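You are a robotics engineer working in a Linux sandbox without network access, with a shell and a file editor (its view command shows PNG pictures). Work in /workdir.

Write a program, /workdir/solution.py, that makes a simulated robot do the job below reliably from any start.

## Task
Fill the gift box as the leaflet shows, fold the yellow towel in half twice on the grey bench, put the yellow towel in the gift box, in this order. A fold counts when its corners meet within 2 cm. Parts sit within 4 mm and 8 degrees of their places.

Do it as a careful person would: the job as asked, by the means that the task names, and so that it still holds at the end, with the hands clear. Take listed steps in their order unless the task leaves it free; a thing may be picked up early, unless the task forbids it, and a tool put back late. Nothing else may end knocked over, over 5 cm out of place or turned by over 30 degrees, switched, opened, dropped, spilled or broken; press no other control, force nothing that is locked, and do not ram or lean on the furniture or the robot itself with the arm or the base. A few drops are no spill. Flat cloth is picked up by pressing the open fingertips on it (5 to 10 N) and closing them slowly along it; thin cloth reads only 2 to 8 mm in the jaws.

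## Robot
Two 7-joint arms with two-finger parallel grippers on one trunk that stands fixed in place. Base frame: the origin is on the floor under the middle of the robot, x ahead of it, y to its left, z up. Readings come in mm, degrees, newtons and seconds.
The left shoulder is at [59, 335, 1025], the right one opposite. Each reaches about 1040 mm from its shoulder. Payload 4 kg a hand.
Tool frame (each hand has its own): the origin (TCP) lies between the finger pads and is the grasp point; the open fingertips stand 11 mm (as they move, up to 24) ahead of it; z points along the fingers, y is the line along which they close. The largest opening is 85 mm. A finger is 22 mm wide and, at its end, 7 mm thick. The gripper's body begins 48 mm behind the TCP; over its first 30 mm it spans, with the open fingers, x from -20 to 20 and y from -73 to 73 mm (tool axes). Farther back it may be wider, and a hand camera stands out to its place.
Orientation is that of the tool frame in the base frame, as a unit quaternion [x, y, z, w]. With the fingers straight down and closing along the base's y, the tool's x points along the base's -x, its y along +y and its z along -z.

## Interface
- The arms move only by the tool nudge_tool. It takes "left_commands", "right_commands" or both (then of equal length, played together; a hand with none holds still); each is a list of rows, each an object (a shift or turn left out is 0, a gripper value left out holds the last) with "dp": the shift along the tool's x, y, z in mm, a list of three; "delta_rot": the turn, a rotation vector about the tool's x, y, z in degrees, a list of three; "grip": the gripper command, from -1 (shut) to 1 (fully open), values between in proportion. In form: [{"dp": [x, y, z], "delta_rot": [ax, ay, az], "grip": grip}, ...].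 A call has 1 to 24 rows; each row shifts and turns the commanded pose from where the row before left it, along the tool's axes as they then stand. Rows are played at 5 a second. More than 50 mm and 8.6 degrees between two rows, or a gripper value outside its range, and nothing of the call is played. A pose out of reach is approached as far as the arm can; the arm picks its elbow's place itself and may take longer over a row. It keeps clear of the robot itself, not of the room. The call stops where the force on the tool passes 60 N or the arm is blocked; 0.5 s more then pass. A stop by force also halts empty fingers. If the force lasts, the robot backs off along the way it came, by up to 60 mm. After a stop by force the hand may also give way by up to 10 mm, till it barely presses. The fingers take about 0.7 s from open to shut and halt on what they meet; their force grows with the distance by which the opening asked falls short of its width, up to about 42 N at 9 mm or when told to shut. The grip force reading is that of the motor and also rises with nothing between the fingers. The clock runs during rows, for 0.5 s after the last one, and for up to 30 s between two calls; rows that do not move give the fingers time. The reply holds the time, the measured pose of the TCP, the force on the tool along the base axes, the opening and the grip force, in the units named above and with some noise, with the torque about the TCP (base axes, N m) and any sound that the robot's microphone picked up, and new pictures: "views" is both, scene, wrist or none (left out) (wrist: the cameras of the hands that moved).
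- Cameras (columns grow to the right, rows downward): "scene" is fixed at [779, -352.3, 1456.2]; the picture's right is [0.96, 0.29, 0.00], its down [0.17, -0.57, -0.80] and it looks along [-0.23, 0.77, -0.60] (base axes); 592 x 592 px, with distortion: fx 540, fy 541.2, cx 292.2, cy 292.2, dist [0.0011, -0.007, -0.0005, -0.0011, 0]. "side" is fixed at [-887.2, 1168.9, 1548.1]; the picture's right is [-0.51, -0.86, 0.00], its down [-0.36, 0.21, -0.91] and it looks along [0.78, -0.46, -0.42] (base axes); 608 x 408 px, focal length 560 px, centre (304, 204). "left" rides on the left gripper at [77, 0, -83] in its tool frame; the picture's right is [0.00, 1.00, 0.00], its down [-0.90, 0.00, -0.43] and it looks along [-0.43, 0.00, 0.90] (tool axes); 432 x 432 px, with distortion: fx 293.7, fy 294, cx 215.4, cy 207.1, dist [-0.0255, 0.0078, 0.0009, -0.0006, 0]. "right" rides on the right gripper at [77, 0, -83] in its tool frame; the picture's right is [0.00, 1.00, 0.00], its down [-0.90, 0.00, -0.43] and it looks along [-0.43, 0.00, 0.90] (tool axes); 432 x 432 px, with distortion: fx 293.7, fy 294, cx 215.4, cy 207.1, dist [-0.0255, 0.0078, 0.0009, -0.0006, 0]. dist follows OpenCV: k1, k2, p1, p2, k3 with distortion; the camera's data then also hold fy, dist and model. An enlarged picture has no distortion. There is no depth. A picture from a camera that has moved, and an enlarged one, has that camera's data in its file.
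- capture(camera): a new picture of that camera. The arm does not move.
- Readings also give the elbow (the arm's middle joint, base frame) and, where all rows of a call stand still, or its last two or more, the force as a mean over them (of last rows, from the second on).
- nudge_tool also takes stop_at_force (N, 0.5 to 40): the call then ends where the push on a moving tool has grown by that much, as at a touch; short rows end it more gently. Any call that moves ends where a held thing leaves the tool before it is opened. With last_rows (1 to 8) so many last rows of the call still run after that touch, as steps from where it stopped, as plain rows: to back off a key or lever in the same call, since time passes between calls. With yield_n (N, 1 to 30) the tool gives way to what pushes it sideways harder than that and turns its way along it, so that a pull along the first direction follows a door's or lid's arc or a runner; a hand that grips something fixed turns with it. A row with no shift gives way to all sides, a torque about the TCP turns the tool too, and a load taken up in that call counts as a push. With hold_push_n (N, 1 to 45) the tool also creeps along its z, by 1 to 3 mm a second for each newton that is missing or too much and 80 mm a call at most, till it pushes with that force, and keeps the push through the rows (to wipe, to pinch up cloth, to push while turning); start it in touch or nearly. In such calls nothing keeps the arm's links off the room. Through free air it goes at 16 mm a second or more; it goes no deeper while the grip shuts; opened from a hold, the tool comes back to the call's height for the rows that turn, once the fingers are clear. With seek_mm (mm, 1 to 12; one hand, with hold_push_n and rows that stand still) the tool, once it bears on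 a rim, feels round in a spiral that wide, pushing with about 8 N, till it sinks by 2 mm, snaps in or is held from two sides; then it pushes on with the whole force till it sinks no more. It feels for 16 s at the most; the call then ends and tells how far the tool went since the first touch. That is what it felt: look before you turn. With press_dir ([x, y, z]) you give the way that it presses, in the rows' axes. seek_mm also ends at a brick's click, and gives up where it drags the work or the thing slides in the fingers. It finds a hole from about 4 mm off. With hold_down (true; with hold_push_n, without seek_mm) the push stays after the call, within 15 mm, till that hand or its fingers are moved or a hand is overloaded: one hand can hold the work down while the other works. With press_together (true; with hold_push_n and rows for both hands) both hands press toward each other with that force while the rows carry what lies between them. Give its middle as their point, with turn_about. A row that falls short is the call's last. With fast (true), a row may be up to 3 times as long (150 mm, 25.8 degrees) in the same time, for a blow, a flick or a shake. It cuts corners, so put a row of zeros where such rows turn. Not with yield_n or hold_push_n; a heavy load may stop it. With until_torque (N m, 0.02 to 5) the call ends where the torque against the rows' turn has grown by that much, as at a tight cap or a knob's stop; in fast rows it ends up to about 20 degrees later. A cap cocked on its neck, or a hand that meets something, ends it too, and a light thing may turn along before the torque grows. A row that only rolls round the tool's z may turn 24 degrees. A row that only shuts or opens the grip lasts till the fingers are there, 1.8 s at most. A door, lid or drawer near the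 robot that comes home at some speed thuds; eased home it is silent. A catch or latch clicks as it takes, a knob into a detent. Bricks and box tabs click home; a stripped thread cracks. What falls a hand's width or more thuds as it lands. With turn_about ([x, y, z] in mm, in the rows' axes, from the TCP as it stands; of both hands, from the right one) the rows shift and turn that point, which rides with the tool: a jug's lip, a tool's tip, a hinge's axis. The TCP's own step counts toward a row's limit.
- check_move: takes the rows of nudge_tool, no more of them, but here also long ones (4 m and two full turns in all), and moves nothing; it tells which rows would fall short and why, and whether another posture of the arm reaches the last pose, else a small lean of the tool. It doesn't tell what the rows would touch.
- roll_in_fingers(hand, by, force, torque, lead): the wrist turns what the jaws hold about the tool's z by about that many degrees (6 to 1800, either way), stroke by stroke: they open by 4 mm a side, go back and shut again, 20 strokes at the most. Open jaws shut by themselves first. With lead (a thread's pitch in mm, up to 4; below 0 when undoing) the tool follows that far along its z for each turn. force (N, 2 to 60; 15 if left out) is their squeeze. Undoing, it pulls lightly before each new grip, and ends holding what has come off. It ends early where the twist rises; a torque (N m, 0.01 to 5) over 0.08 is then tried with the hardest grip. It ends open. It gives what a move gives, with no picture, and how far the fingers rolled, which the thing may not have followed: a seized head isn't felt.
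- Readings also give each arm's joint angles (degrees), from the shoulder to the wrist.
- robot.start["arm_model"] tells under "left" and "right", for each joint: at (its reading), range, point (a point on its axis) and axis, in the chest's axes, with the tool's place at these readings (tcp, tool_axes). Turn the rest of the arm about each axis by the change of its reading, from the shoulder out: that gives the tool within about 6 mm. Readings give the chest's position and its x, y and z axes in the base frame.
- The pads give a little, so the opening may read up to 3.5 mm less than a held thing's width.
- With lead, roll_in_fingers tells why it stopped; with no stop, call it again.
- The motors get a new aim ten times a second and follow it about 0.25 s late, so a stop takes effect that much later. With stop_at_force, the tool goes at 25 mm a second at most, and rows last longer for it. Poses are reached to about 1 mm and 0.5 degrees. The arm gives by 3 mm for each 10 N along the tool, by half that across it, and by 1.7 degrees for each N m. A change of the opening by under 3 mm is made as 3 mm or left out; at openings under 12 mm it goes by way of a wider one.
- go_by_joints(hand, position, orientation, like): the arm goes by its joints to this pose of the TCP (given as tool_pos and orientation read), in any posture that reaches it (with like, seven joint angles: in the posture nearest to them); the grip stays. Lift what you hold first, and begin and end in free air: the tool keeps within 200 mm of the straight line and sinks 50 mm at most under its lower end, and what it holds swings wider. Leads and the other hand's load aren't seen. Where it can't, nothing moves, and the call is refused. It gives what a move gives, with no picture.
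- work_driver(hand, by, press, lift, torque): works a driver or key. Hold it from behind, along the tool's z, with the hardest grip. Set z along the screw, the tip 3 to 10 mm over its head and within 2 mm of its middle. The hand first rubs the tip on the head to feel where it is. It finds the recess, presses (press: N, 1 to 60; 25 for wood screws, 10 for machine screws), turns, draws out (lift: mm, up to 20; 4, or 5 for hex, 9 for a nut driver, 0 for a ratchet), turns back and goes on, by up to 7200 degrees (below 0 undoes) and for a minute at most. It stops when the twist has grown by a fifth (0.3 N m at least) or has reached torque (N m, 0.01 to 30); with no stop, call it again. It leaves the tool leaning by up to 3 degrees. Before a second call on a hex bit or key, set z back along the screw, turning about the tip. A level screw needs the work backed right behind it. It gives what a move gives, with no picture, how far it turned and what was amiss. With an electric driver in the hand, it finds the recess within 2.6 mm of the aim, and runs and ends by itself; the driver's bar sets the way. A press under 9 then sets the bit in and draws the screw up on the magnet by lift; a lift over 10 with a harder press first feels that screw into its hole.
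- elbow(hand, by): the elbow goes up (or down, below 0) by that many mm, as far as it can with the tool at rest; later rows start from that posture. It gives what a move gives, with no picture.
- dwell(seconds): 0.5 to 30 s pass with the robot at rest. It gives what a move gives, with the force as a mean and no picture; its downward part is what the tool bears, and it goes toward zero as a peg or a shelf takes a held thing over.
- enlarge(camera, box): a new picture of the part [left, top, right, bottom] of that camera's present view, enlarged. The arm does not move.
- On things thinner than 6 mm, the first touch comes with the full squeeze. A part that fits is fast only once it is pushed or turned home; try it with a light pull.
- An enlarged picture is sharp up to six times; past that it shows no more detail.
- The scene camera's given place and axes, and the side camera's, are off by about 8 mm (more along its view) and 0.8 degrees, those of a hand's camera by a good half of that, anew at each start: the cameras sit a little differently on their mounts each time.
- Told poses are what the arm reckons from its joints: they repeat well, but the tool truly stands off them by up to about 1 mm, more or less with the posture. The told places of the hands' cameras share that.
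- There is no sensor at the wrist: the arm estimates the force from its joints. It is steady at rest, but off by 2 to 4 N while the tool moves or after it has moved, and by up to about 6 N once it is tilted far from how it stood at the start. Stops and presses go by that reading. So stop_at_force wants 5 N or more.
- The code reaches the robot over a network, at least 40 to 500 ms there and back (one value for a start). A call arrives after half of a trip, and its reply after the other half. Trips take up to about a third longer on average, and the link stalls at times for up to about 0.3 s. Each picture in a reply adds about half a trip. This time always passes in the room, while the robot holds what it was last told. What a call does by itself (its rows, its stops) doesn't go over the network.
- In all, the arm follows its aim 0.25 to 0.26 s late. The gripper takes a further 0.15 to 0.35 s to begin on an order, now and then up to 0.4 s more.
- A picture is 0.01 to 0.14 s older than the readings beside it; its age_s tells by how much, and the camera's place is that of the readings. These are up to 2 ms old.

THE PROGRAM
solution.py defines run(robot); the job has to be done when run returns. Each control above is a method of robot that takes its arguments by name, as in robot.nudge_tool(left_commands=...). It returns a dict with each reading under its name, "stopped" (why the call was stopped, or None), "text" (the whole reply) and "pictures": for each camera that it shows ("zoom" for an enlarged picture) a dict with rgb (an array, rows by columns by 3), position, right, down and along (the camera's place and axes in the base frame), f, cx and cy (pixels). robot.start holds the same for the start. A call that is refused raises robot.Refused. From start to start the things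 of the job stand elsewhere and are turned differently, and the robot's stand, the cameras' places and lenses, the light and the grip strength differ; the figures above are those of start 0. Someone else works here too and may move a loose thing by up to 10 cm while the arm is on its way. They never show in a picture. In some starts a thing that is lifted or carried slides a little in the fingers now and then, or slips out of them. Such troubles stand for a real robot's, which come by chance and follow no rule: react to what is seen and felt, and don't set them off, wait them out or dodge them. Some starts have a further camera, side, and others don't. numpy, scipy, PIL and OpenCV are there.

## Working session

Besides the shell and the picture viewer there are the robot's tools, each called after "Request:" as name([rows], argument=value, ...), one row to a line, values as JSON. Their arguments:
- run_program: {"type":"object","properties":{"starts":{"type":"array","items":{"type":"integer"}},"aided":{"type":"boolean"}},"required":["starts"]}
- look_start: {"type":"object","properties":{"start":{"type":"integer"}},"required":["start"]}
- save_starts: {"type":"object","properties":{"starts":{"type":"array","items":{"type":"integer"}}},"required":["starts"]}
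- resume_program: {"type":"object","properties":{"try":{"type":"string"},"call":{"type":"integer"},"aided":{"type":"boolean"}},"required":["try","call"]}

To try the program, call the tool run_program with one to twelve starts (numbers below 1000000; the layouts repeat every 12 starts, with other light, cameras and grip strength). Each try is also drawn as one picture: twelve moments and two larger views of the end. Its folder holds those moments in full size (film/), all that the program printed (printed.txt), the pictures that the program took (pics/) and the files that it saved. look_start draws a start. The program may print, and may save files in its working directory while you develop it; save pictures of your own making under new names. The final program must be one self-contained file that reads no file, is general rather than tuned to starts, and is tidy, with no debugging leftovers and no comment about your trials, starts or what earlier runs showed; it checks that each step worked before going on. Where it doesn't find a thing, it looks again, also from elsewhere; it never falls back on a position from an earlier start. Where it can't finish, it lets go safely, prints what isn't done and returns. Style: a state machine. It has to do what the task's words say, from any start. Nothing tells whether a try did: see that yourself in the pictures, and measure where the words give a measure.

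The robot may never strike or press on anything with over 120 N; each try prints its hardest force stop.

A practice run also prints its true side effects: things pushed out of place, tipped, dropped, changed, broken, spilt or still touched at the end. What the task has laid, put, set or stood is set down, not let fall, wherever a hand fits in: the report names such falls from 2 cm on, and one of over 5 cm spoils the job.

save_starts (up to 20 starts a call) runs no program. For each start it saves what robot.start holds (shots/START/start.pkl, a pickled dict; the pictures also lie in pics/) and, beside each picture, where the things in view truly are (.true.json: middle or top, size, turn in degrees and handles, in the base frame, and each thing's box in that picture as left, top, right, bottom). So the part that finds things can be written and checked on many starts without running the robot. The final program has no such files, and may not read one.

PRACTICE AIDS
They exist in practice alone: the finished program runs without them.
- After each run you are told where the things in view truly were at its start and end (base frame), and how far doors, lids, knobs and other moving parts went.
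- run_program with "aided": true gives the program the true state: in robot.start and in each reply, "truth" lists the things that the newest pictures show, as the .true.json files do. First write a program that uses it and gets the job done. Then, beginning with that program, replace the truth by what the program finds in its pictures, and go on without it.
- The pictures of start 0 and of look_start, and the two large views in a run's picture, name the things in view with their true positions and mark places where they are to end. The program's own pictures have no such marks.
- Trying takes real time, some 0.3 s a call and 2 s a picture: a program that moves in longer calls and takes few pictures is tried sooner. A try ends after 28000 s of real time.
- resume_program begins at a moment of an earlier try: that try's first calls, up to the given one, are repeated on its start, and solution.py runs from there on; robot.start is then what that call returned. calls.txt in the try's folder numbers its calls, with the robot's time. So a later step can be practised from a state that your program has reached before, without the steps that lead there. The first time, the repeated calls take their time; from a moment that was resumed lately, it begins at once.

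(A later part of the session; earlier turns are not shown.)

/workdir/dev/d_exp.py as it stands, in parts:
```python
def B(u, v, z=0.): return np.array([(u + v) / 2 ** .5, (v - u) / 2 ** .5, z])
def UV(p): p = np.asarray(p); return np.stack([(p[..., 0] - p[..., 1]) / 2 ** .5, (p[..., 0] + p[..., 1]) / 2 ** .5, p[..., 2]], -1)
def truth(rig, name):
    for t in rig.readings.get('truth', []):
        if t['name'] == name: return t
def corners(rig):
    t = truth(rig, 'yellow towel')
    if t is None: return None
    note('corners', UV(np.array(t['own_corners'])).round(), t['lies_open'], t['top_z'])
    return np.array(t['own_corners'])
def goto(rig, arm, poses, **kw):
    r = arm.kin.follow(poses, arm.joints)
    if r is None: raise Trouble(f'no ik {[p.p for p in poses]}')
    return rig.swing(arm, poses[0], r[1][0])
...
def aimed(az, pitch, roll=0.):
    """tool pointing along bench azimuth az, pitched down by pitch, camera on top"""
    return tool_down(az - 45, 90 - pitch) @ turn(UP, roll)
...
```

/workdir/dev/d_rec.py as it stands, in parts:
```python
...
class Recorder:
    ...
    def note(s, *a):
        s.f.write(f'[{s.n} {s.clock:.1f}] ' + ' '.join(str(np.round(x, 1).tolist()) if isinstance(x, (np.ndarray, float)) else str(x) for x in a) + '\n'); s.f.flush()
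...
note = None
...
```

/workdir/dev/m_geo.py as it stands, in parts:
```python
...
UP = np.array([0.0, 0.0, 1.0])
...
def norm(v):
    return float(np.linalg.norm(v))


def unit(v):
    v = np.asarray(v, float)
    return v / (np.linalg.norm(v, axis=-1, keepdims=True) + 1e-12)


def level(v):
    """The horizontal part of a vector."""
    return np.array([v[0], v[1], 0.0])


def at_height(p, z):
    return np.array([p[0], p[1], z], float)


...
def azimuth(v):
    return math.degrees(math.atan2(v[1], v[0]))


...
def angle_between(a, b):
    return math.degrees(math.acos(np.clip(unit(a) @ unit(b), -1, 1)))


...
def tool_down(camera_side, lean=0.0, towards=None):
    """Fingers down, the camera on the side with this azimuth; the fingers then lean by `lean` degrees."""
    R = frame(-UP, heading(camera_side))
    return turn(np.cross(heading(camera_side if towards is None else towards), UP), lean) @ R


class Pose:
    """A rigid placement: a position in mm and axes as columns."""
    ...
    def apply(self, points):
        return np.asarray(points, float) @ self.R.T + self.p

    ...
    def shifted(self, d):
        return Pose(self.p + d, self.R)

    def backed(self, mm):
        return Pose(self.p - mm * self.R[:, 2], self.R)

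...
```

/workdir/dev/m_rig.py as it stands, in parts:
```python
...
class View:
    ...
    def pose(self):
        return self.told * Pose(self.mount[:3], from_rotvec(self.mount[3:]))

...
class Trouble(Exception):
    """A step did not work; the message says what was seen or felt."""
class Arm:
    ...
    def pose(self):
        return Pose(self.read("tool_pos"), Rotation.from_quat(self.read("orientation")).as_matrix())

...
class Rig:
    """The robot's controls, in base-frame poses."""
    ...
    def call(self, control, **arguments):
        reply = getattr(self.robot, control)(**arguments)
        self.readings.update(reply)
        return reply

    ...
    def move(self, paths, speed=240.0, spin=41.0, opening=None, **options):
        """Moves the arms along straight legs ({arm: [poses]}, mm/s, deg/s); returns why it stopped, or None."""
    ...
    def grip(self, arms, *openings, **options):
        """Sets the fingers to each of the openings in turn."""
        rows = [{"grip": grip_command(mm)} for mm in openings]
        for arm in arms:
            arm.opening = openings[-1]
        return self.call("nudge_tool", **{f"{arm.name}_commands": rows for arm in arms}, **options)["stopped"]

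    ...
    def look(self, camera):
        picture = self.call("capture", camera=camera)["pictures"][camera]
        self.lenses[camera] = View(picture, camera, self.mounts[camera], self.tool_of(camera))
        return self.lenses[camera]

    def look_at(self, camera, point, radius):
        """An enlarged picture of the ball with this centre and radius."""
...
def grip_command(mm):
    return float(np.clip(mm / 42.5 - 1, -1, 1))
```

```bash
cd /workdir; dev/lg 011 'ITER\|HANG\|PINCH\|W \|STOP\|FINAL\|real' 130 | head -120; dev/pk 7 250 011 left:0 left:1 left:2 left:3 left:4 left:5 left:6
```

```text
== runs/011_start0
[4 16.7] ITER 0 None ([-38,663],[19,630],66,False,False)
[7 24.6] PINCH left w 7.3 [36.3,667.6,783.3] z0 783.9 F [-1,1.6,6.9] corner [0.6,1.2,22.7]
[9 29.9] HANG 281.8 true 295.2
[14 39.1] ITER 1 281.8 ([-93,767],[-14,688],112,False,True)
[17 46.2] PINCH left w 0 [-13.2,714.2,767.8] z0 766.9 F [1.4,0.7,7.2] corner [0.4,-30.9,-0.8]
[21 51.5] ITER 2 281.8 ([-20,687],[77,791],142,True,False)
[24 58.9] PINCH left w 0 [-21.4,714.5,767.7] z0 766.9 F [-0.9,0.3,6.6] corner [1.5,-31.4,0.3]
[28 63.6] ITER 3 281.8 ([-23,687],[80,794],148,True,False)
[31 74.5] PINCH left w 2 [-23.6,714.5,767.5] z0 767 F [-0.5,0.1,6.7] corner [-1.8,-32.8,-0.5]
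[34 77.7] ITER 4 281.8 ([-27,681],[81,796],158,True,False)
[37 88.3] PINCH left w 3.9 [-26.3,709.4,767.2] z0 766.5 F [-0.1,0,6.8] corner [-4.1,-28.4,3.8]
[39 93.7] HANG 516.6 true 489.2
[44 103.6] ITER 5 516.6 ([-13,729],[85,722],99,True,True)
[47 114.7] PINCH left w 2.5 [7.2,746.6,768.4] z0 767.9 F [-1.1,1,6.9] corner [-24.1,-19.8,0.6]
[50 118.4] ITER 6 516.6 ([-9,720],[90,721],98,True,True)
[53 125.1] PINCH left w 3.9 [74.1,743.6,769.6] z0 769.2 F [-0.2,0.6,8.4] corner [-56.4,30.6,22.4]
[55 130.5] HANG 433.9 true 421.2
[58 137.7] real 493.2
== runs/011_start1
[4 16.1] ITER 0 None ([62,614],[119,591],61,False,False)
[7 24.9] PINCH left w 7.2 [111.4,642.4,782.2] z0 784 F [-1.7,-0.1,7.4] corner [-0.9,-1.9,17.8]
[9 30.5] HANG 266.1 true 272.2
[14 41.2] ITER 1 266.1 ([-5,705],[57,733],68,True,False)
[17 49.4] PINCH left w 4.4 [7.4,730,766.7] z0 766.5 F [0.1,-3.3,7] corner [-8.3,-26.4,2.3]
[19 55.1] HANG 501.5 true 452.2
[24 66.2] ITER 2 501.5 ([49,792],[109,731],86,False,True)
[27 78.1] PINCH left w 0.8 [107.7,758.9,767.4] z0 766.8 F [0,0.4,6.8] corner [4.2,-32,2.6]
[31 83.9] ITER 3 501.5 ([53,789],[116,730],87,False,True)
[34 96.2] PINCH left w 1.2 [114.8,755.9,767.7] z0 767.3 F [0.8,-0.3,7.1] corner [2.5,-30.4,1.3]
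[38 101.6] ITER 4 501.5 ([51,792],[119,730],91,False,True)
[41 114.4] PINCH left w 2.9 [118.9,757.8,767.4] z0 766.8 F [-0.1,-0.1,6.9] corner [6.2,-31.5,3.6]
[44 119.1] ITER 5 501.5 ([53,792],[122,725],96,False,True)
[47 127.8] PINCH left w 4 [120.8,753.3,767.2] z0 766.6 F [0.1,-1.1,6.9] corner [6.3,-29.3,5.8]
[49 134.2] HANG 428.5 true 460.2
[54 144.9] ITER 6 428.5 ([70,666],[179,708],116,True,True)
[57 157.2] PINCH left w 3.6 [81.9,689.4,767.2] z0 766.8 F [0.3,-1.5,6.9] corner [-9.7,-26.1,-0.2]
[59 162.8] HANG 500.9 true 479.2
[62 171.6] real 602.7
== runs/011_start2
[4 18] ITER 0 None ([-124,662],[-39,609],101,False,False)
[7 26.1] PINCH left w 6 [-24.7,649.5,783.1] z0 785.6 F [-2.1,-1.2,7.1] corner [-0,10.2,21.9]
[9 31.5] HANG 453.5 true 461.2
[14 41.2] ITER 1 453.5 ([-49,653],[60,707],122,True,True)
[17 53.1] PINCH left w 4.1 [-40.6,680.5,767.3] z0 766.7 F [0.9,0.5,7.3] corner [-8.3,-25.1,2.7]
[19 58.5] HANG 501.7 true 498.2
[24 68.6] ITER 2 501.7 ([-67,696],[7,677],77,False,True)
[27 76.3] PINCH left w 3.6 [-6.4,700,770.2] z0 769.5 F [-0.7,0.2,6.4] corner [-7.7,15.7,-4.2]
[29 81.7] HANG 446.6 true 445.2
[34 91.6] ITER 3 446.6 ([-86,689],[41,678],128,True,True)
[37 103.7] PINCH left w 3.6 [22.9,697.6,767.3] z0 766.8 F [0,-0.6,7] corner [13.9,-20.4,1.7]
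[39 109.1] HANG 518 true 502.2
[44 120.2] ITER 4 518 ([-56,655],[-30,660],26,False,False)
[47 131.3] PINCH left w 8.3 [-45.5,679,771.6] z0 770.9 F [-0.9,1.6,5.8] corner [-5.5,-0.1,-6.6]
[49 136.7] HANG 394.8 true 419.2
[54 145.9] ITER 5 394.8 ([-53,652],[72,701],134,False,True)
[57 152.3] PINCH left w 6.5 [-69.9,671.3,768.9] z0 769.2 F [-1.9,0,7.9] corner [24.6,54.3,-1.9]
[59 157.8] HANG 383.3 true 400.2
[64 166.9] ITER 6 383.3 ([-112,653],[-15,650],97,True,False)
[67 174.2] PINCH left w 4.1 [-92.8,671.4,769] z0 769 F [-0.2,0.8,7.3] corner [65.3,-20.3,-2]
[69 180.2] HANG 425 true 411.2
[72 190.2] real 698.9
== runs/011_start3
[4 16.5] ITER 0 None ([-39,584],[29,630],82,True,False)
[7 25.7] PINCH left w 3.6 [-13.3,643,767.2] z0 766.9 F [0.8,0.9,6.9] corner [57.1,-25.1,0.8]
[9 31.2] HANG 389.1 true 402.2
[14 41.5] ITER 1 389.1 ([-73,697],[40,683],113,True,False)
[17 53.2] PINCH left w 4.7 [-52.1,713,768.8] z0 768.3 F [-0.6,0.2,7] corner [78.3,-33.5,-1.8]
[19 58.7] HANG 456.7 true 443.2
[24 68.3] ITER 2 456.7 ([0,693],[81,690],81,False,True)
[27 75.4] PINCH left w 3.9 [63,709,769.5] z0 769.7 F [0.9,1.3,7.2] corner [-39.8,-15.3,-2.5]
[29 80.9] HANG 401.9 true 401.2
[34 91] ITER 3 401.9 ([40,660],[139,684],101,True,True)
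[37 103] PINCH left w 2.1 [53.4,683,767.3] z0 766.6 F [0.5,1,7] corner [-11.6,-23.3,-0.3]
[40 106.8] ITER 4 401.9 ([43,653],[141,682],102,True,True)
[43 114.3] PINCH left w 3.6 [56.6,678.7,767.2] z0 766.7 F [-0.3,2.2,6.9] corner [-11.4,-22.6,-0.2]
[45 119.8] HANG 450.1 true 463.2
[50 129.5] ITER 5 450.1 ([-63,739],[67,690],139,True,True)
[53 141.1] PINCH left w 1.3 [55.7,713.6,767.4] z0 767 F [-0.1,1.1,7] corner [16.4,-26.3,-0.4]
[56 145.1] ITER 6 450.1 ([-57,738],[70,688],136,True,True)
[59 157.2] PINCH left w 3.1 [58.1,712.8,767.3] z0 766.9 F [2.1,2,6.6] corner [16.1,-26.3,-0.3]
[60 158.8] real 544.8
== runs/011_start4
[4 15.4] ITER 0 None ([-36,602],[10,579],51,False,False)
[7 23.3] PINCH left w 7.9 [24.6,627.5,783] z0 786.6 F [-1.4,0.7,7.2] corner [1.7,-0.4,20]
[9 28.7] HANG 293.1 true 304.2
[14 38] ITER 1 293.1 ([-99,681],[16,791],160,True,False)
[17 44.2] PINCH left w 0 [-95.9,708.4,767.4] z0 766.8 F [0.9,1.6,6.6] corner [-2.5,-27.4,-0.4]
[21 49.2] ITER 2 293.1 ([-106,683],[17,792],164,True,False)
[24 60] PINCH left w 0.4 [-102.9,710.9,767.5] z0 767.1 F [0.3,1.3,6.5] corner [-3.2,-29.1,-0.5]
[28 65] ITER 3 293.1 ([-110,683],[16,789],165,True,False)
[31 76] PINCH left w 4 [-107.4,709.6,767] z0 766.5 F [-0.7,-0.9,7.7] corner [-3.5,-27.2,-0]
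[33 81.5] HANG 509.3 true 498.2
[38 91] ITER 4 509.3 ([-100,725],[25,766],132,False,False)
[41 102.2] PINCH left w 6.5 [-93.4,748,769.5] z0 769.7 F [-1.1,-1,7.3] corner [-8.5,-15.5,-1.5]
[43 107.6] HANG 423.6 true 403.2
[48 116.6] ITER 5 423.6 ([-108,665],[-24,669],85,False,True)
[51 127.5] PINCH left w 0.7 [-44.5,686,768.6] z0 768.2 F [-1.8,-2.1,7.1] corner [18.4,-17.8,0.4]
[55 132.8] ITER 6 423.6 ([-111,661],[-32,664],80,False,True)
[58 139.5] PINCH left w 4.3 [-50.3,683.7,770.8] z0 771.1 F [1,-0.9,6.8] corner [24.8,-9.2,0.2]
[60 144.9] HANG 388.5 true 407.2
[63 152.1] real 558.4
== runs/011_start5
[4 14.5] ITER 0 None ([56,663],[109,631],62,False,False)
[7 27.5] PINCH left w 8.1 [128.2,667.7,782.5] z0 785 F [-1.2,-0.3,7.1] corner [1.9,1,14.5]
[9 32.9] HANG 399.1 true 409.2
[14 42.1] ITER 1 399.1 ([-41,643],[65,633],106,True,True)
[17 48.9] PINCH left w 7.2 [-18.6,660.5,772.2] z0 772.6 F [-0.4,0.8,6.9] corner [-26.8,-11.4,6.8]
[19 54.3] HANG 388.9 true 411.2
[24 63.4] ITER 2 388.9 ([-22,642],[95,670],120,True,True)
[27 70.4] PINCH left w 4.3 [-7.8,663.3,767.5] z0 766.7 F [-2.1,-2.1,7.4] corner [-12.6,-23.2,8.5]
[29 75.8] HANG 404.4 true 449.2
[34 85] ITER 3 404.4 ([4,668],[83,665],79,True,False)
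[37 96.4] PINCH left w 6.7 [21.8,688.2,772.9] z0 772.4 F [-1.3,-0.9,6.5] corner [-20.4,-19.3,-2.9]
[39 101.8] HANG 371.5 true 363.2
[44 113.1] ITER 4 371.5 ([17,688],[101,722],90,False,True)
[47 119.6] PINCH left w 4.3 [-1.3,689.8,769.4] z0 769.2 F [0,1,6.1] corner [-5.1,-6,-1.4]
[49 125] HANG 438.4 true 467.2
[54 134.1] ITER 5 438.4 ([-53,665],[116,793],211,False,False)
[54 134.1] real 569.8
```

View /workdir/v/a.png

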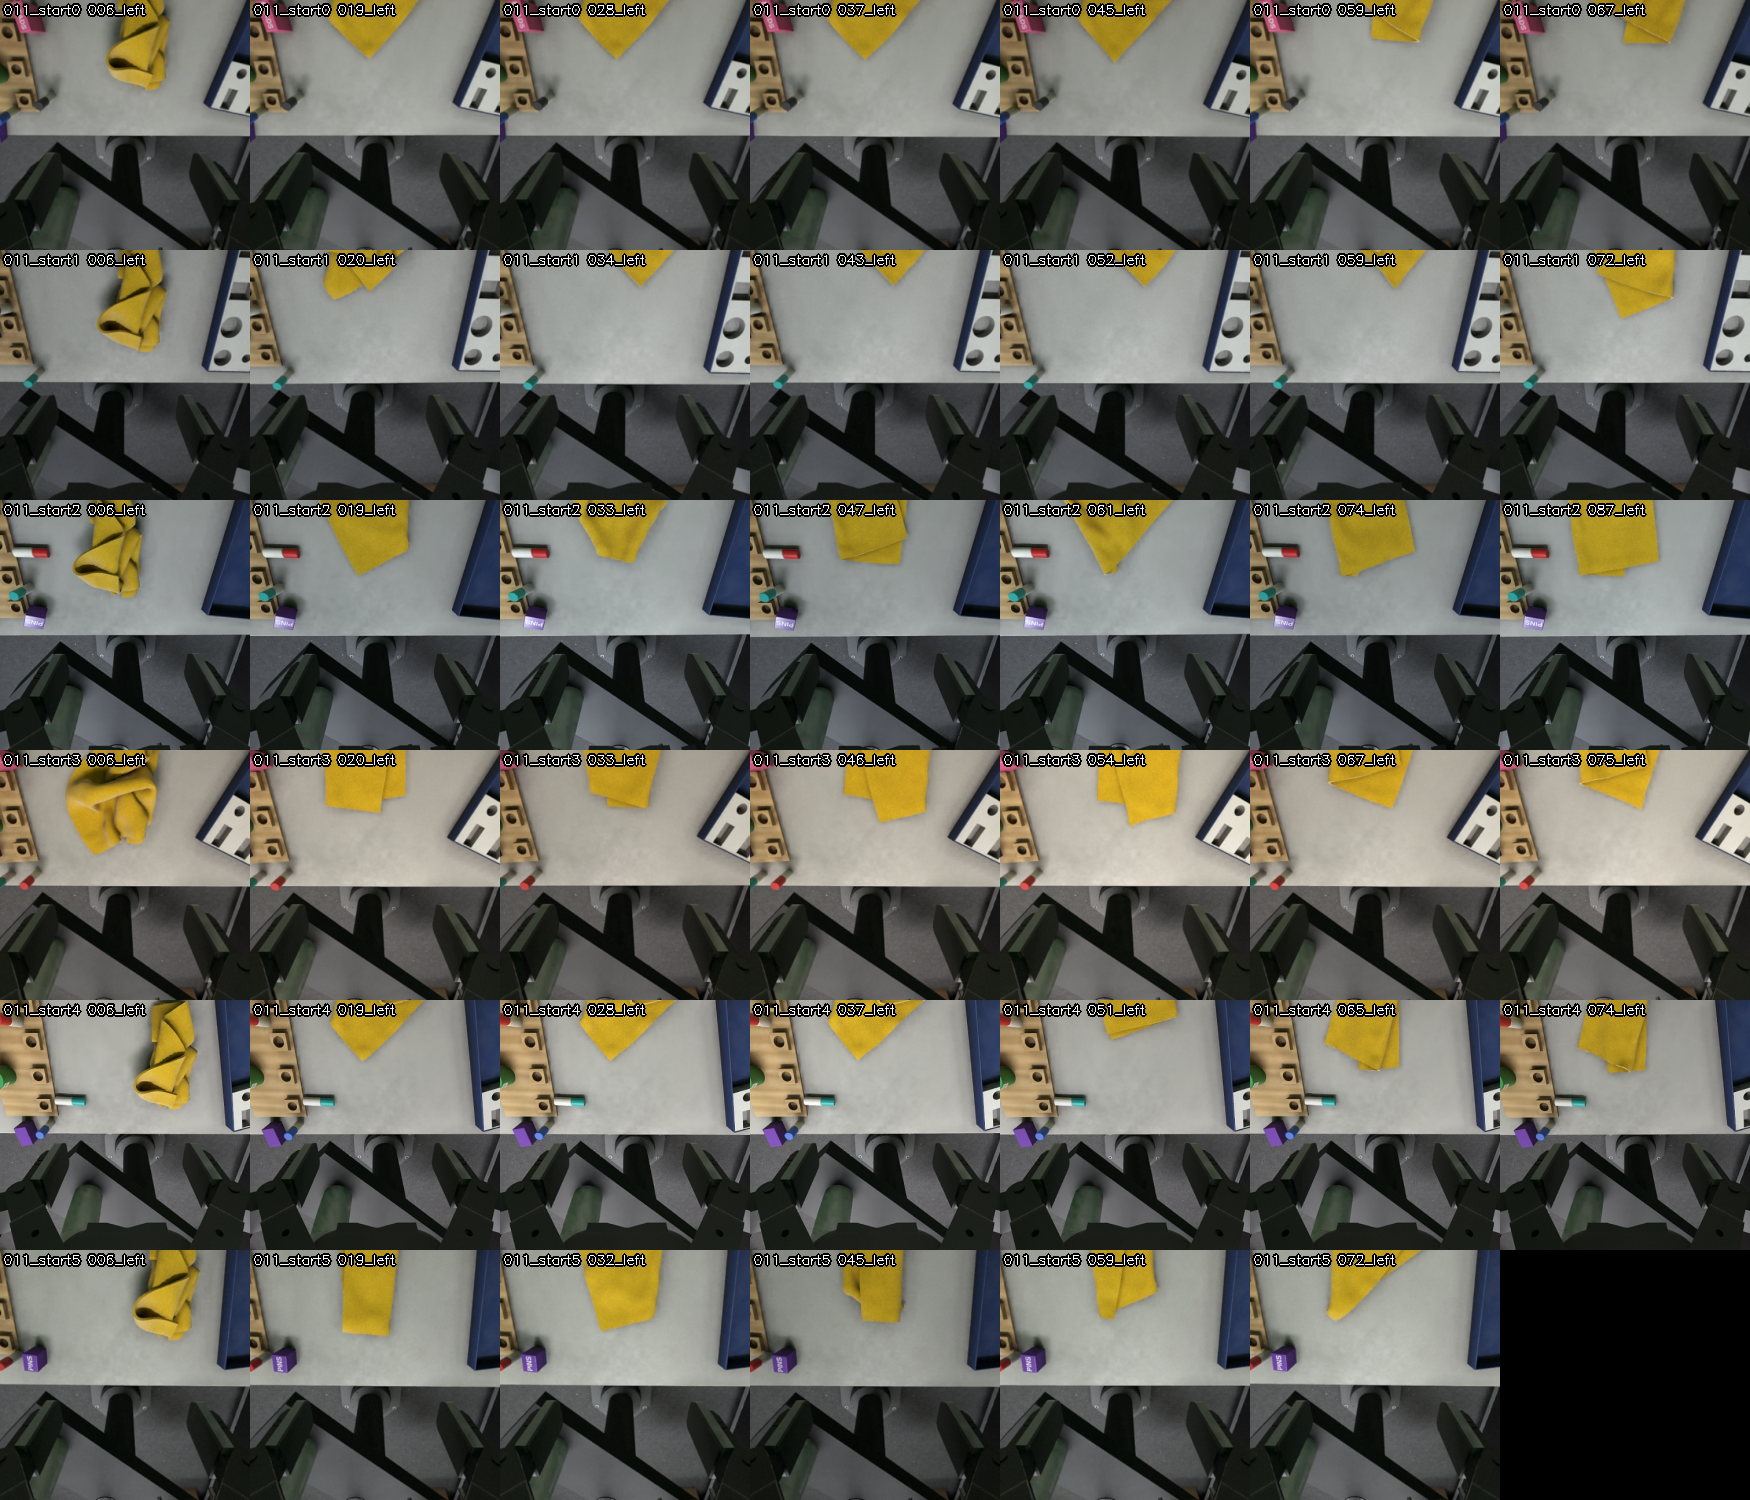

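```bash
cd /workdir; tail -22 runs/009_start10/log.txt | cut -c1-220; tail -5 runs/009_start10/calls.txt | cut -c1-200; ls runs/009_start10/pics | tail -4
```

```text
[51 110.9] corners [[-93.0, 564.0, 744.0], [-78.0, 636.0, 751.0], [182.0, 692.0, 745.0], [172.0, 627.0, 743.0]] 0.5 784.0
[51 110.9] PINCH left w 6.5 [-80.9, 568.8, 767.6] z0 766.2 corner [-12.4, -4.5, -23.6]
[52 112.7]   . nudge {'stop_at_force': 6} r[556.7, 334.0, 770.7] w38.4 F[-1.6, -2.9, 5.2] J[63, 76, 45, 37, 124, -55, -61]   (7s)
[53 115.0]   . nudge {'hold_push_n': 6, 'press_dir': [-6.639529134203153e-13, -0.4226182617398815, 0.906307787035928]} r[556.3, 334.0, 764.5] w0.0 F[-1.4, -2.1, 6.1] J[63, 76, 45, 37, 123, -54, -61]   (10s)
[53 115.0] corners [[-93.0, 564.0, 744.0], [-78.0, 636.0, 751.0], [182.0, 692.0, 745.0], [167.0, 643.0, 741.0]] 0.5 783.0
[53 115.0] PINCH right w 0.0 [157.2, 629.5, 764.5] z0 770.7 corner [9.7, 13.9, -23.5]
[53 115.0] Traceback (most recent call last):
  File "solution.py", line 684, in run
    try: _run(rec)
         ~~~~^^^^^
  File "solution.py", line 647, in run
    T(Rig(robot)).run()
    ~~~~~~~~~~~~~~~~~^^
  File "solution.py", line 594, in run
    s.rough(); s.survey(); s.fold1(); s.survey(); s.fold2(); s.survey()
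                           ~~~~~~~^^
  File "solution.py", line 629, in fold1
    if not s.pinch({L: Pl, R: Pr}, 38): raise Trouble('corner missed')
                                        ^^^^^^^^^^^^^^^^^^^^^^^^^^^^^^
<run_path>.Trouble: corner missed

[53 115.0] real 401.0
49 107.1 s nudge_tool
50 108.9 s nudge_tool
51 110.9 s nudge_tool
52 112.7 s nudge_tool
53 115.0 s nudge_tool
054_zoom.json
054_zoom.png
062_left.json
062_left.png
```

View /workdir/runs/009_start10/film.png

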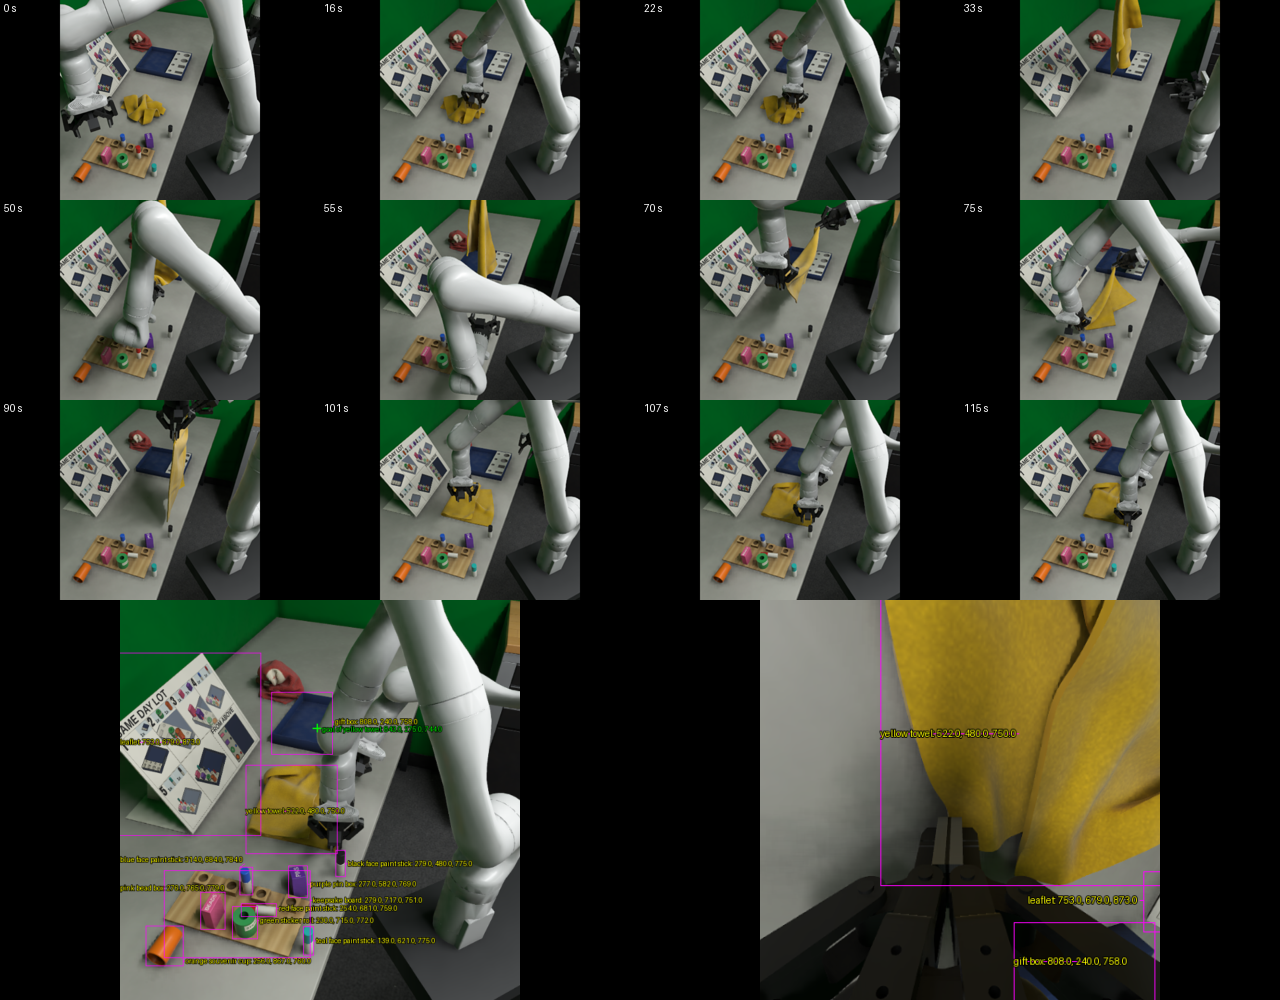

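```bash
cd /workdir; tail -50 runs/009_start10/log.txt | head -27 | cut -c1-230; sed -n '/def rough/,/def fold1/p' dev/e6.py
```

```text
[33 75.2]   . nudge  l[376.3, 678.3, 803.0] w2.4 F[0.6, -1.4, -0.4] J[-45, 40, 15, 101, -28, 44, -68]   (4s)
[34 76.7]   . nudge  l[376.3, 677.9, 803.0] w49.6 F[0.6, -0.5, -0.9] J[-45, 40, 15, 101, -28, 44, -68]   (6s)
[35 79.2]   . nudge  l[430.4, 477.6, 1038.1] w85.2 F[-1.1, -0.6, -1.5] J[-8, 14, 18, 93, -4, 75, -109]   (9s)
[36 79.2]   . captu {'camera': 'left'}    (2s)
[36 79.2] corners [[-244.0, 769.0, 743.0], [97.0, 575.0, 743.0], [246.0, 764.0, 820.0], [-104.0, 619.0, 743.0]] 0.5 827.0
[36 79.2] corners [[-244.0, 769.0, 743.0], [97.0, 575.0, 743.0], [246.0, 764.0, 820.0], [-104.0, 619.0, 743.0]] 0.5 827.0
[37 81.8]   . nudge  l[493.6, 357.1, 782.7] w34.4 F[0.3, -1.9, 0.1] J[6, 39, 14, 108, -15, 35, -137]   (8s)
[38 83.7]   . nudge {'stop_at_force': 6} l[493.9, 357.5, 766.5] w34.4 F[-0.8, -1.1, 1.2] J[5, 41, 13, 109, -16, 33, -136] stopped in row 5 (left hand): the force on the tool changed by as much as was asked; the commanded pose now 
[39 86.0]   . nudge {'hold_push_n': 6, 'press_dir': [0.0, 0.0, 0.9999999999989999]} l[494.9, 358.5, 767.0] w4.3 F[0.3, -0.3, 6.4] J[6, 41, 14, 109, -16, 32, -136]   (9s)
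[39 86.0] corners [[-238.0, 769.0, 743.0], [92.0, 591.0, 741.0], [245.0, 763.0, 820.0], [-100.0, 616.0, 743.0]] 0.5 828.0
[39 86.0] PINCH left w 4.3 [96.4, 603.4, 767.0] z0 766.5 corner [-4.5, -12.3, -26.0]
[40 89.7]   . nudge  l[350.4, 443.0, 1194.4] w4.3 F[0.6, -0.7, -1.9] J[-2, -3, 21, 82, -3, 98, -132] r[521.2, 271.5, 1185.0] w2.4 F[0.2, -2.1, -1.4] J[71, 33, 44, 62, 131, -49, -54]   (15s)
[41 89.7]   . enlar {'camera': 'scene', 'box': [173, 39, 535, 401]}    (3s)
[41 89.7] corners [[-103.0, 556.0, 788.0], [-67.0, 554.0, 1161.0], [178.0, 577.0, 1172.0], [134.0, 663.0, 832.0]] 0.1 1182.0
[41 89.7] F [0.6, -0.7, -1.9] [0.2, -2.1, -1.4]
[42 94.9]   . nudge  l[440.3, 533.4, 802.8] w4.0 F[1.1, -0.7, 0.5] J[-19, 35, 18, 112, -26, 35, -100] r[615.0, 361.8, 794.7] w2.4 F[-0.4, 0.1, 1.9] J[51, 70, 7, 60, 68, -14, 24]   (19s)
[42 94.9] corners [[-92.0, 550.0, 743.0], [-68.0, 682.0, 770.0], [180.0, 708.0, 784.0], [173.0, 628.0, 743.0]] 0.5 799.0
[43 96.5]   . nudge  l[440.9, 533.6, 802.8] w45.1 F[0.5, -1.2, -1.3] J[-19, 35, 18, 111, -26, 35, -100] r[614.7, 361.6, 794.7] w44.9 F[0.6, -1.8, 0.8] J[50, 69, 6, 60, 71, -13, 22]   (6s)
[44 97.6]   . nudge  l[441.6, 533.9, 862.5] w45.1 F[0.4, -1.9, -2.1] J[-16, 29, 22, 108, -22, 45, -105] r[597.8, 333.5, 867.5] w44.9 F[1.8, -0.4, -1.6] J[49, 59, 4, 70, 75, -13, 20]   (2s)
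[45 100.9]   . nudge  r[518.6, 159.6, 960.3] w44.9 F[-0.3, -1.8, 0.6] J[72, 47, 54, 70, 134, -62, -59]   (5s)
[46 102.8]   . nudge  l[429.0, 476.4, 1036.6] w85.2 F[-1.3, 0.3, -1.7] J[-4, 14, 23, 94, -5, 74, -107]   (3s)
[47 102.8]   . captu {'camera': 'left'}    (1s)
[47 102.8] corners [[-92.0, 550.0, 743.0], [-85.0, 648.0, 750.0], [182.0, 692.0, 745.0], [173.0, 628.0, 743.0]] 0.5 783.0
[47 102.8] corners [[-92.0, 550.0, 743.0], [-85.0, 648.0, 750.0], [182.0, 692.0, 745.0], [173.0, 628.0, 743.0]] 0.5 783.0
[48 105.8]   . nudge  l[344.7, 459.5, 850.6] w38.4 F[-0.1, -0.7, -1.6] J[-6, 20, 24, 127, -14, 35, -112] r[556.2, 334.8, 859.2] w37.9 F[-1.2, -2.1, -0.8] J[62, 70, 47, 32, 126, -64, -66]   (4s)
[49 107.1]   . nudge  l[344.1, 459.0, 782.9] w38.4 F[0.4, -0.8, 0.0] J[-14, 30, 14, 131, -20, 21, -107] r[555.8, 334.8, 791.2] w37.9 F[0.2, -1.6, 2.2] J[63, 74, 46, 36, 124, -57, -62]   (2s)
[50 108.9]   . nudge {'stop_at_force': 6} l[344.5, 459.1, 766.2] w38.9 F[-0.8, -2.4, 1.9] J[-16, 33, 12, 132, -21, 17, -105] stopped in row 5 (left hand): the force on the tool changed by as much as was asked; the commanded pose n
    def rough(s):
        rig, L, R = s.rig, s.L, s.R
        C = corners(rig); k = int(np.argmin(np.linalg.norm(C - R.pose.p, axis=1))); b = C[{0: 3, 3: 0, 1: 2, 2: 1}[k]]
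        P = Pose(at_height(b + B(0, 26), 764), aimed(20, 90, 180))
        if not s.pinch({L: P}, 34): raise Trouble('B missed')
        def pair(v, z, pitch): return Pose(s.W(-122, v, z + 12), aimed(20, 85, 180)), Pose(s.W(122, v, z), aimed(105, pitch, -90))
        up = (Pose(s.W(-60, 600, 900), aimed(20, 88, 180)), Pose(s.W(150, 690, 920), aimed(110, 30, -90)))
        s.both([up, pair(600, 1100, 35), pair(560, 1185, 40)], speed=200)
        rig.look_at('scene', s.W(0, 560, 950), 280); corners(rig); note('F', L.force, R.force)
        s.both([pair(545, 1150, 40), pair(595, 1128, 38), pair(770, 950, 25), pair(750, 860, 28), pair(690, 795, 35)], speed=150)
        corners(rig); rig.grip([L, R], 45)
        rig.move({L: [L.aim.shifted(UP * 60)], R: [R.aim.backed(40).shifted(UP * 50)]})
        rig.move({R: [Pose(s.W(200, 480, 960), aimed(95, 70, 90 * s.side))]})
    side = -1
    def rtool(s, p, az, least=5):
        """closing axis along bench azimuth az; least lean that reaches"""
        for pitch in range(90 - least, 10, -5):
            P = Pose(p, aimed(az, pitch, 90 * s.side))
            if norm(P.backed(s.R.kin.hand).p - s.R.kin.shoulder) < 712: return P
        raise Trouble('far')
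    def fold1(s):
```

```bash
cd /workdir; cat > dev/e8.py <<'E'

TOP = 740.
import os, time, random
def run(robot):
    rig = Rig(robot); L, R = rig.left, rig.right
    note('cwd', os.getcwd(), time.time())
    rnd = random.Random(time.time_ns())
    def tips_z(w): return 24 - 13 * (w / 85) ** 2.6
    def trial(kind, w, push, rows_n, d=0):
        C = corners(rig); c = C[0]
        e = unit(level(C[3] - C[0])); n = np.cross(UP, e)
        if kind == 'bis': mid, az, y = c + unit(e + n) * d, azimuth(e + n), 0
        if kind == 'along': mid, az, y = c + e * (w / 2 + d) + n * 14, azimuth(n), 0
        if kind == 'across': mid, az, y = c + n * (w / 2 + d) + e * 14, azimuth(e), 0
        P = Pose(at_height(mid, TOP + 3.5 + tips_z(w)), tool_down(az))
        rig.move({L: [P.shifted(UP * 12)]}, opening=w)
        rig.move({L: [P.shifted(-UP * 3)]}, speed=25, stop_at_force=5)
        z0 = L.pose.p[2]
        rows = [{'grip': grip_command(x), 'dp': [0, 0, 0.01]} for x in np.linspace(w, 0, rows_n + 1)[1:]]
        rig.call('nudge_tool', left_commands=rows + [{}, {}, {}], hold_push_n=push); L.aim = L.pose; L.opening = 0
        w1, z1 = L.width, L.pose.p[2]
        rig.move({L: [L.aim.shifted(UP * 25)]})
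        C2 = corners(rig); rig.look('left')
        note('TRIAL', kind, w, push, rows_n, d, 'z', z0, z1, 'w', w1, L.width, 'corner', (C2[0] - L.pose.apply([0, 0, 24])) @ np.array([e, n, UP]).T, 'c3 moved', norm(C2[3] - C[3]))
        rig.move({L: [L.aim.shifted(-UP * 20)]}); rig.grip([L], 50); rig.move({L: [L.aim.shifted(UP * 30)]})
        note('AFTER', (corners(rig)[0] - c) @ np.array([e, n, UP]).T)
    goto(rig, L, [Pose(B(-70, 580, 860), aimed(90, 90))])
    T = [('along', 36, 7, 4, 3), ('along', 60, 7, 8, 3), ('along', 60, 7, 8, -12), ('along', 36, 10, 12, 3), ('along', 50, 7, 8, -12),
         ('across', 36, 7, 4, 3), ('across', 60, 7, 8, -12), ('across', 45, 7, 8, -12), ('across', 50, 7, 8, 3),
         ('bis', 36, 7, 4, 27), ('bis', 50, 7, 8, 20), ('bis', 50, 7, 8, 34), ('bis', 36, 4, 12, 27)]
    rnd.shuffle(T)
    for t in T[:7]: trial(*t)
E
dev/mk m_out.py e8.py
```

```text
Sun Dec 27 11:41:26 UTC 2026
```

Request:
resume_program(try="009_start10", call=47, aided=true)

```text
start 10: the program ran to its end; ended at 210 s after 57 calls; force stops 0; side effects: fan black on the floor; picture: runs/012_start10/film.png
truly, at the start (base frame, mm): gift box middle [808.0, 240.0, 758.0], turned 45.0 degrees; orange souvenir cup middle [256.0, 867.0, 760.0], turned 40.0 degrees; green sticker roll middle [230.0, 715.0, 772.0], turned -43.0 degrees; purple pin box middle [277.0, 582.0, 769.0], turned -12.0 degrees; pink bead box middle [276.0, 765.0, 779.0], turned -43.0 degrees; red face paint stick middle [233.0, 647.0, 784.0], turned 26.0 degrees; blue face paint stick middle [314.0, 684.0, 784.0], turned 42.0 degrees; black face paint stick middle [279.0, 480.0, 775.0], turned 17.0 degrees; teal face paint stick middle [139.0, 621.0, 775.0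], turned 68.0 degrees; yellow towel middle [487.0, 526.0, 766.0], its own corners [[408.0, 451.0, 743.0], [499.0, 510.0, 743.0], [544.0, 625.0, 743.0], [431.0, 536.0, 803.0]], 23% lying open; grey bench top [877.0, 396.0, 740.0], turned -45.0 degrees; gift box top [843.0, 275.0, 744.0], turned 45.0 degrees; keepsake board middle [279.0, 717.0, 751.0], turned -43.0 degrees
truly, at the end (base frame, mm): gift box middle [808.0, 240.0, 758.0], turned 45.0 degrees; orange souvenir cup middle [256.0, 867.0, 760.0], turned 40.0 degrees; green sticker roll middle [230.0, 715.0, 772.0], turned -43.0 degrees; purple pin box middle [277.0, 582.0, 769.0], turned -12.0 degrees; pink bead box middle [276.0, 765.0, 779.0], turned -43.0 degrees; red face paint stick middle [254.0, 681.0, 759.0], turned -31.0 degrees; blue face paint stick middle [314.0, 684.0, 784.0], turned 42.0 degrees; black face paint stick middle [151.0, 380.0, 10.0], turned 179.0 degrees; teal face paint stick middle [139.0, 621.0, 775.0], turned 68.0 degrees; yellow towel middle [471.0, 470.0, 750.0], its own corners [[291.0, 423.0, 747.0], [347.0, 503.0, 750.0], [558.0, 345.0, 743.0], [501.0, 314.0, 743.0]], 50% lying open; grey bench top [877.0, 396.0, 740.0], turned -45.0 degrees; gift box top [843.0, 275.0, 744.0], turned 45.0 degrees; keepsake board middle [279.0, 717.0, 751.0], turned -43.0 degrees
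```

Request:
resume_program(try="009_start10", call=47, aided=true)

```text
start 10: the program ran to its end; ended at 220 s after 57 calls; force stops 0; side effects: none; picture: runs/013_start10/film.png
truly, at the start (base frame, mm): gift box middle [808.0, 240.0, 758.0], turned 45.0 degrees; orange souvenir cup middle [256.0, 867.0, 760.0], turned 40.0 degrees; green sticker roll middle [230.0, 715.0, 772.0], turned -43.0 degrees; purple pin box middle [277.0, 582.0, 769.0], turned -12.0 degrees; pink bead box middle [276.0, 765.0, 779.0], turned -43.0 degrees; red face paint stick middle [233.0, 647.0, 784.0], turned 26.0 degrees; blue face paint stick middle [314.0, 684.0, 784.0], turned 42.0 degrees; black face paint stick middle [279.0, 480.0, 775.0], turned 17.0 degrees; teal face paint stick middle [139.0, 621.0, 775.0], turned 68.0 degrees; yellow towel middle [487.0, 526.0, 766.0], its own corners [[408.0, 451.0, 743.0], [499.0, 510.0, 743.0], [544.0, 625.0, 743.0], [431.0, 536.0, 803.0]], 23% lying open; grey bench top [877.0, 396.0, 740.0], turned -45.0 degrees; gift box top [843.0, 275.0, 744.0], turned 45.0 degrees; keepsake board middle [279.0, 717.0, 751.0], turned -43.0 degrees
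truly, at the end (base frame, mm): gift box middle [808.0, 240.0, 758.0], turned 45.0 degrees; orange souvenir cup middle [256.0, 867.0, 760.0], turned 40.0 degrees; green sticker roll middle [230.0, 715.0, 772.0], turned -43.0 degrees; purple pin box middle [277.0, 582.0, 769.0], turned -12.0 degrees; pink bead box middle [276.0, 765.0, 779.0], turned -43.0 degrees; red face paint stick middle [254.0, 681.0, 759.0], turned -31.0 degrees; blue face paint stick middle [314.0, 684.0, 784.0], turned 42.0 degrees; black face paint stick middle [280.0, 514.0, 750.0], turned -15.0 degrees; teal face paint stick middle [139.0, 621.0, 775.0], turned 68.0 degrees; yellow towel middle [488.0, 472.0, 749.0], its own corners [[286.0, 434.0, 743.0], [363.0, 498.0, 750.0], [583.0, 351.0, 744.0], [527.0, 316.0, 743.0]], 51% lying open; grey bench top [877.0, 396.0, 740.0], turned -45.0 degrees; gift box top [843.0, 275.0, 744.0], turned 45.0 degrees; keepsake board middle [279.0, 717.0, 751.0], turned -43.0 degrees
```

```bash
cd /workdir; ls runs | tail -3; for r in 012 013; do dev/lg $r 'TRIAL\|AFTER\|cwd\|real\|Err\|Trou'; done
```

```text
011_start5
012_start10
013_start10
== runs/012_start10
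[0 0] cwd /workdir/runs/012_start10 1798372142.1
[6 115.5] TRIAL along 50 7 8 -12 z 782.9 769.8 w 0 0 corner [-13.2,-17.6,-28.1] c3 moved 0
[9 119.6] AFTER [0,0,0]
[14 133] TRIAL along 60 7 8 -12 z 761.8 766.7 w 7.9 7.9 corner [-2,-13.7,-0.2] c3 moved 27
[17 136.9] AFTER [-16.5,-1,0]
[22 147.7] TRIAL bis 36 4 12 27 z 766.5 767 w 4.3 4 corner [-21.3,-13.4,10.6] c3 moved 6.3
[25 151.9] AFTER [-4.8,-1.7,1]
[30 160.5] TRIAL across 60 7 8 -12 z 761.3 766.3 w 4.3 4.3 corner [-11.5,-0.9,2.1] c3 moved 1
[33 164.3] AFTER [4,-22.1,-1]
[38 180.1] TRIAL along 60 7 8 3 z 762.3 766.6 w 7.6 4.8 corner [-0.1,-12.8,-1] c3 moved 26.3
[41 184.4] AFTER [30.4,-2.9,0]
[46 193.3] TRIAL bis 50 7 8 20 z 765.6 768 w 7.9 7.9 corner [-25.7,-15.7,14.7] c3 moved 4.1
[49 197.1] AFTER [-16.2,-7.9,13]
[54 206.3] TRIAL along 36 10 12 3 z 766.4 767.5 w 7.2 6.8 corner [-1.3,-16.6,0.9] c3 moved 13.2
[57 210.1] AFTER [-10.1,-8.7,-9]
[57 210.1] real 311.5
== runs/013_start10
[0 0] cwd /workdir/runs/013_start10 1798372498.9
[6 121.9] TRIAL along 36 10 12 3 z 766.8 767.7 w 5.2 4.8 corner [-1,-15.1,-4] c3 moved 8.1
[9 125.9] AFTER [1,-4,0]
[14 133.6] TRIAL bis 36 7 4 27 z 766.8 766.8 w 4.3 4 corner [-20.8,-14,9.7] c3 moved 2
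[17 137.4] AFTER [-4,-1,1]
[22 148.3] TRIAL bis 36 4 12 27 z 766.4 767.3 w 4.3 4.3 corner [-16.7,-18.8,10] c3 moved 6.1
[25 152.2] AFTER [-1.6,-5.4,3]
[30 166.3] TRIAL across 60 7 8 -12 z 761.4 766.5 w 6 6 corner [-13,-0.9,6.9] c3 moved 1
[33 170.1] AFTER [6.5,-21.4,-4]
[38 181.7] TRIAL along 36 7 4 3 z 766.4 767.6 w 3.6 3.6 corner [-0.7,-13.3,-2.9] c3 moved 4.5
[41 185.7] AFTER [-2.4,-2.1,0]
[46 198] TRIAL along 50 7 8 -12 z 764.3 766.9 w 6.5 4.3 corner [0.1,-12.9,-0.2] c3 moved 24.3
[49 201.9] AFTER [-18,-1,0]
[54 215.8] TRIAL bis 50 7 8 20 z 763.7 766.3 w 6 6 corner [-10.4,-9.8,2.3] c3 moved 6.1
[57 219.7] AFTER [-6.2,1.5,0]
[57 219.7] real 387.6
```

```bash
cd /workdir
cat > dev/d_cl.py <<'E'

TOP = 740.
def tips_z(w): return 24 - 13 * (w / 85) ** 2.6
def baz(d): return azimuth(d) + 45
class Cloth:
    def __init__(s, rig):
        s.rig, s.L, s.R = rig, rig.left, rig.right
        s.u0 = UV(np.array(truth(rig, 'gift box')['centre']))[0] - 345
        s.standby = Pose(s.W(110, 390, 950), aimed(110, 5))
    def W(s, u, v, z): return B(s.u0 + u, v, z)
    def tool(s, arm, touch, az, pitch=90, span=704):
        """pose whose lowest fingertip edge is at `touch`"""
        for pitch in np.arange(pitch, 4, -2.):
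            Rm = aimed(az, pitch); P = Pose(touch - Rm @ [-min(11, (90 - pitch) * 1.1), 0, 24], Rm)
            if norm(P.backed(arm.kin.hand).p - arm.kin.shoulder) < span: return P
        raise Trouble(f'far {UV(touch)}')
    def touch(s, arm):
        P = arm.aim; return P.apply([-min(11, angle_between(P.R[:, 2], -UP) * 1.1), 0, 24])
    def pinch(s, goals, w=54, push=7, high=20, n=7):
        """goals: arm -> (tip, bisector, bench azimuth of the tool, depth)"""
        rig = s.rig; poses = {a: s.tool(a, at_height(c + b * d, TOP), az, span=712) for a, (c, b, az, d) in goals.items()}
        rig.move({a: [P.shifted(UP * 70), P.shifted(UP * high)] for a, P in poses.items()}, opening=w)
        for a, P in poses.items(): rig.move({a: [P.backed(tips_z(w) - 24).shifted(-UP * 3)]}, speed=25, stop_at_force=5)
        z0 = [a.pose.p[2] for a in goals]; rows = {}
        ws = list(np.linspace(w, 12, n)[1:]) + [0]
        for a, (c, b, az, d) in goals.items():
            y = np.clip(poses[a].R[:, 1] @ b * 1.41, -1, 1) * 0.85; r = []; last = w
            for x in ws: r.append({'grip': grip_command(x), 'dp': [0, y * (last - max(x, 6)) / 2, 0.01]}); last = x
            rows[a.name + '_commands'] = r + [{}, {}, {}]; a.opening = 0
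        rig.call('nudge_tool', **rows, hold_push_n=push)
        C = corners(rig)
        for a, z in zip(goals, z0):
            a.aim = a.pose
            note('PINCH', a.name, 'w', a.width, UV(s.touch(a)), 'z0', z, 'F', a.force, 'corner', UV(min(C - s.touch(a), key=norm)))
        return all(a.width > 1.2 for a in goals)
    def both(s, way, **kw):
        r = s.rig.move({s.L: [w[0] for w in way], s.R: [w[1] for w in way]}, **kw)
        if r: note('STOP', r)
    def show(s, tag):
        note(tag, UV(corners(s.rig)).round(), 'w', s.L.width, s.R.width, 'at', UV(s.touch(s.L)).round(), UV(s.touch(s.R)).round())
E
cat > dev/e9.py <<'E'
def run(robot):
    rig = Rig(robot); s = Cloth(rig); L, R = s.L, s.R
    C = corners(rig); a, b = C[0], C[3]
    e = unit(level(b - a)); n = np.cross(UP, e)
    goto(rig, L, [Pose(B(-70, 580, 880), aimed(60, 90))])
    goto(rig, R, [Pose(B(170, 560, 880), aimed(120, 55))])
    if not s.pinch({L: (a, unit(e + n), baz(e + n), 20), R: (b, unit(n - e), 122, 20)}): return
    offs = [np.array([(c - s.touch(arm)) @ e, (c - s.touch(arm)) @ n]) for arm, c in ((L, a), (R, b))]
    note('OFFS', offs[0], offs[1])
    h = norm(level(s.touch(R) - s.touch(L))) / 2
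    def pair(v, z, pl=90, pr=80): return s.tool(L, s.W(-h, v, TOP + z), 45, pl), s.tool(R, s.W(h, v, TOP + z), 106, pr)
    s.both([(L.aim.shifted(UP * 40), R.aim.shifted(UP * 40)), pair(590, 200, 90, 50), pair(530, 440, 75, 45), pair(450, 440, 75, 45)], speed=200)
    s.show('HANG'); rig.look_at('scene', s.W(0, 500, 930), 280)
    s.both([pair(450, 290, 85, 50), pair(600, 245, 90, 45), pair(780, 225, 85, 25)], speed=120)
    s.show('DRAGGED'); rig.look_at('scene', s.W(0, 650, 800), 250)
    s.both([pair(770, 180, 90, 25), pair(700, 170, 90, 40), pair(620, 130, 90, 55)], speed=120)
    s.show('HALF'); rig.look_at('scene', s.W(0, 650, 800), 250); rig.look('left'); rig.look('right')
    C = corners(rig); fa, fb = C[1], C[2]; e = unit(level(fb - fa)); n = np.cross(UP, e)
    mid = (fa + fb) / 2 - e * (offs[0][0] + offs[1][0]) / 2
    ta, tb = mid - e * h - n * offs[0][1], mid + e * h - n * offs[1][1]
    s.both([(s.tool(L, at_height(ta + n * dv, TOP + z), baz(e + n)), s.tool(R, at_height(tb + n * dv, TOP + z), baz(n) + 16, 75)) for dv, z in ((22, 60), (0, 12))], speed=100)
    s.show('PLACED')
    rig.grip([L, R], 30, 54); s.show('OPEN')
    s.both([(L.aim.shifted(UP * 80), R.aim.shifted(UP * 80)), (Pose(s.W(0, 660, 1040), aimed(90, 72)), s.standby)], opening=None)
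    s.show('DONE'); rig.look('left')
E
dev/mk m_out.py d_cl.py e9.py
```

```text
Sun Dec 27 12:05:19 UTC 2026
```

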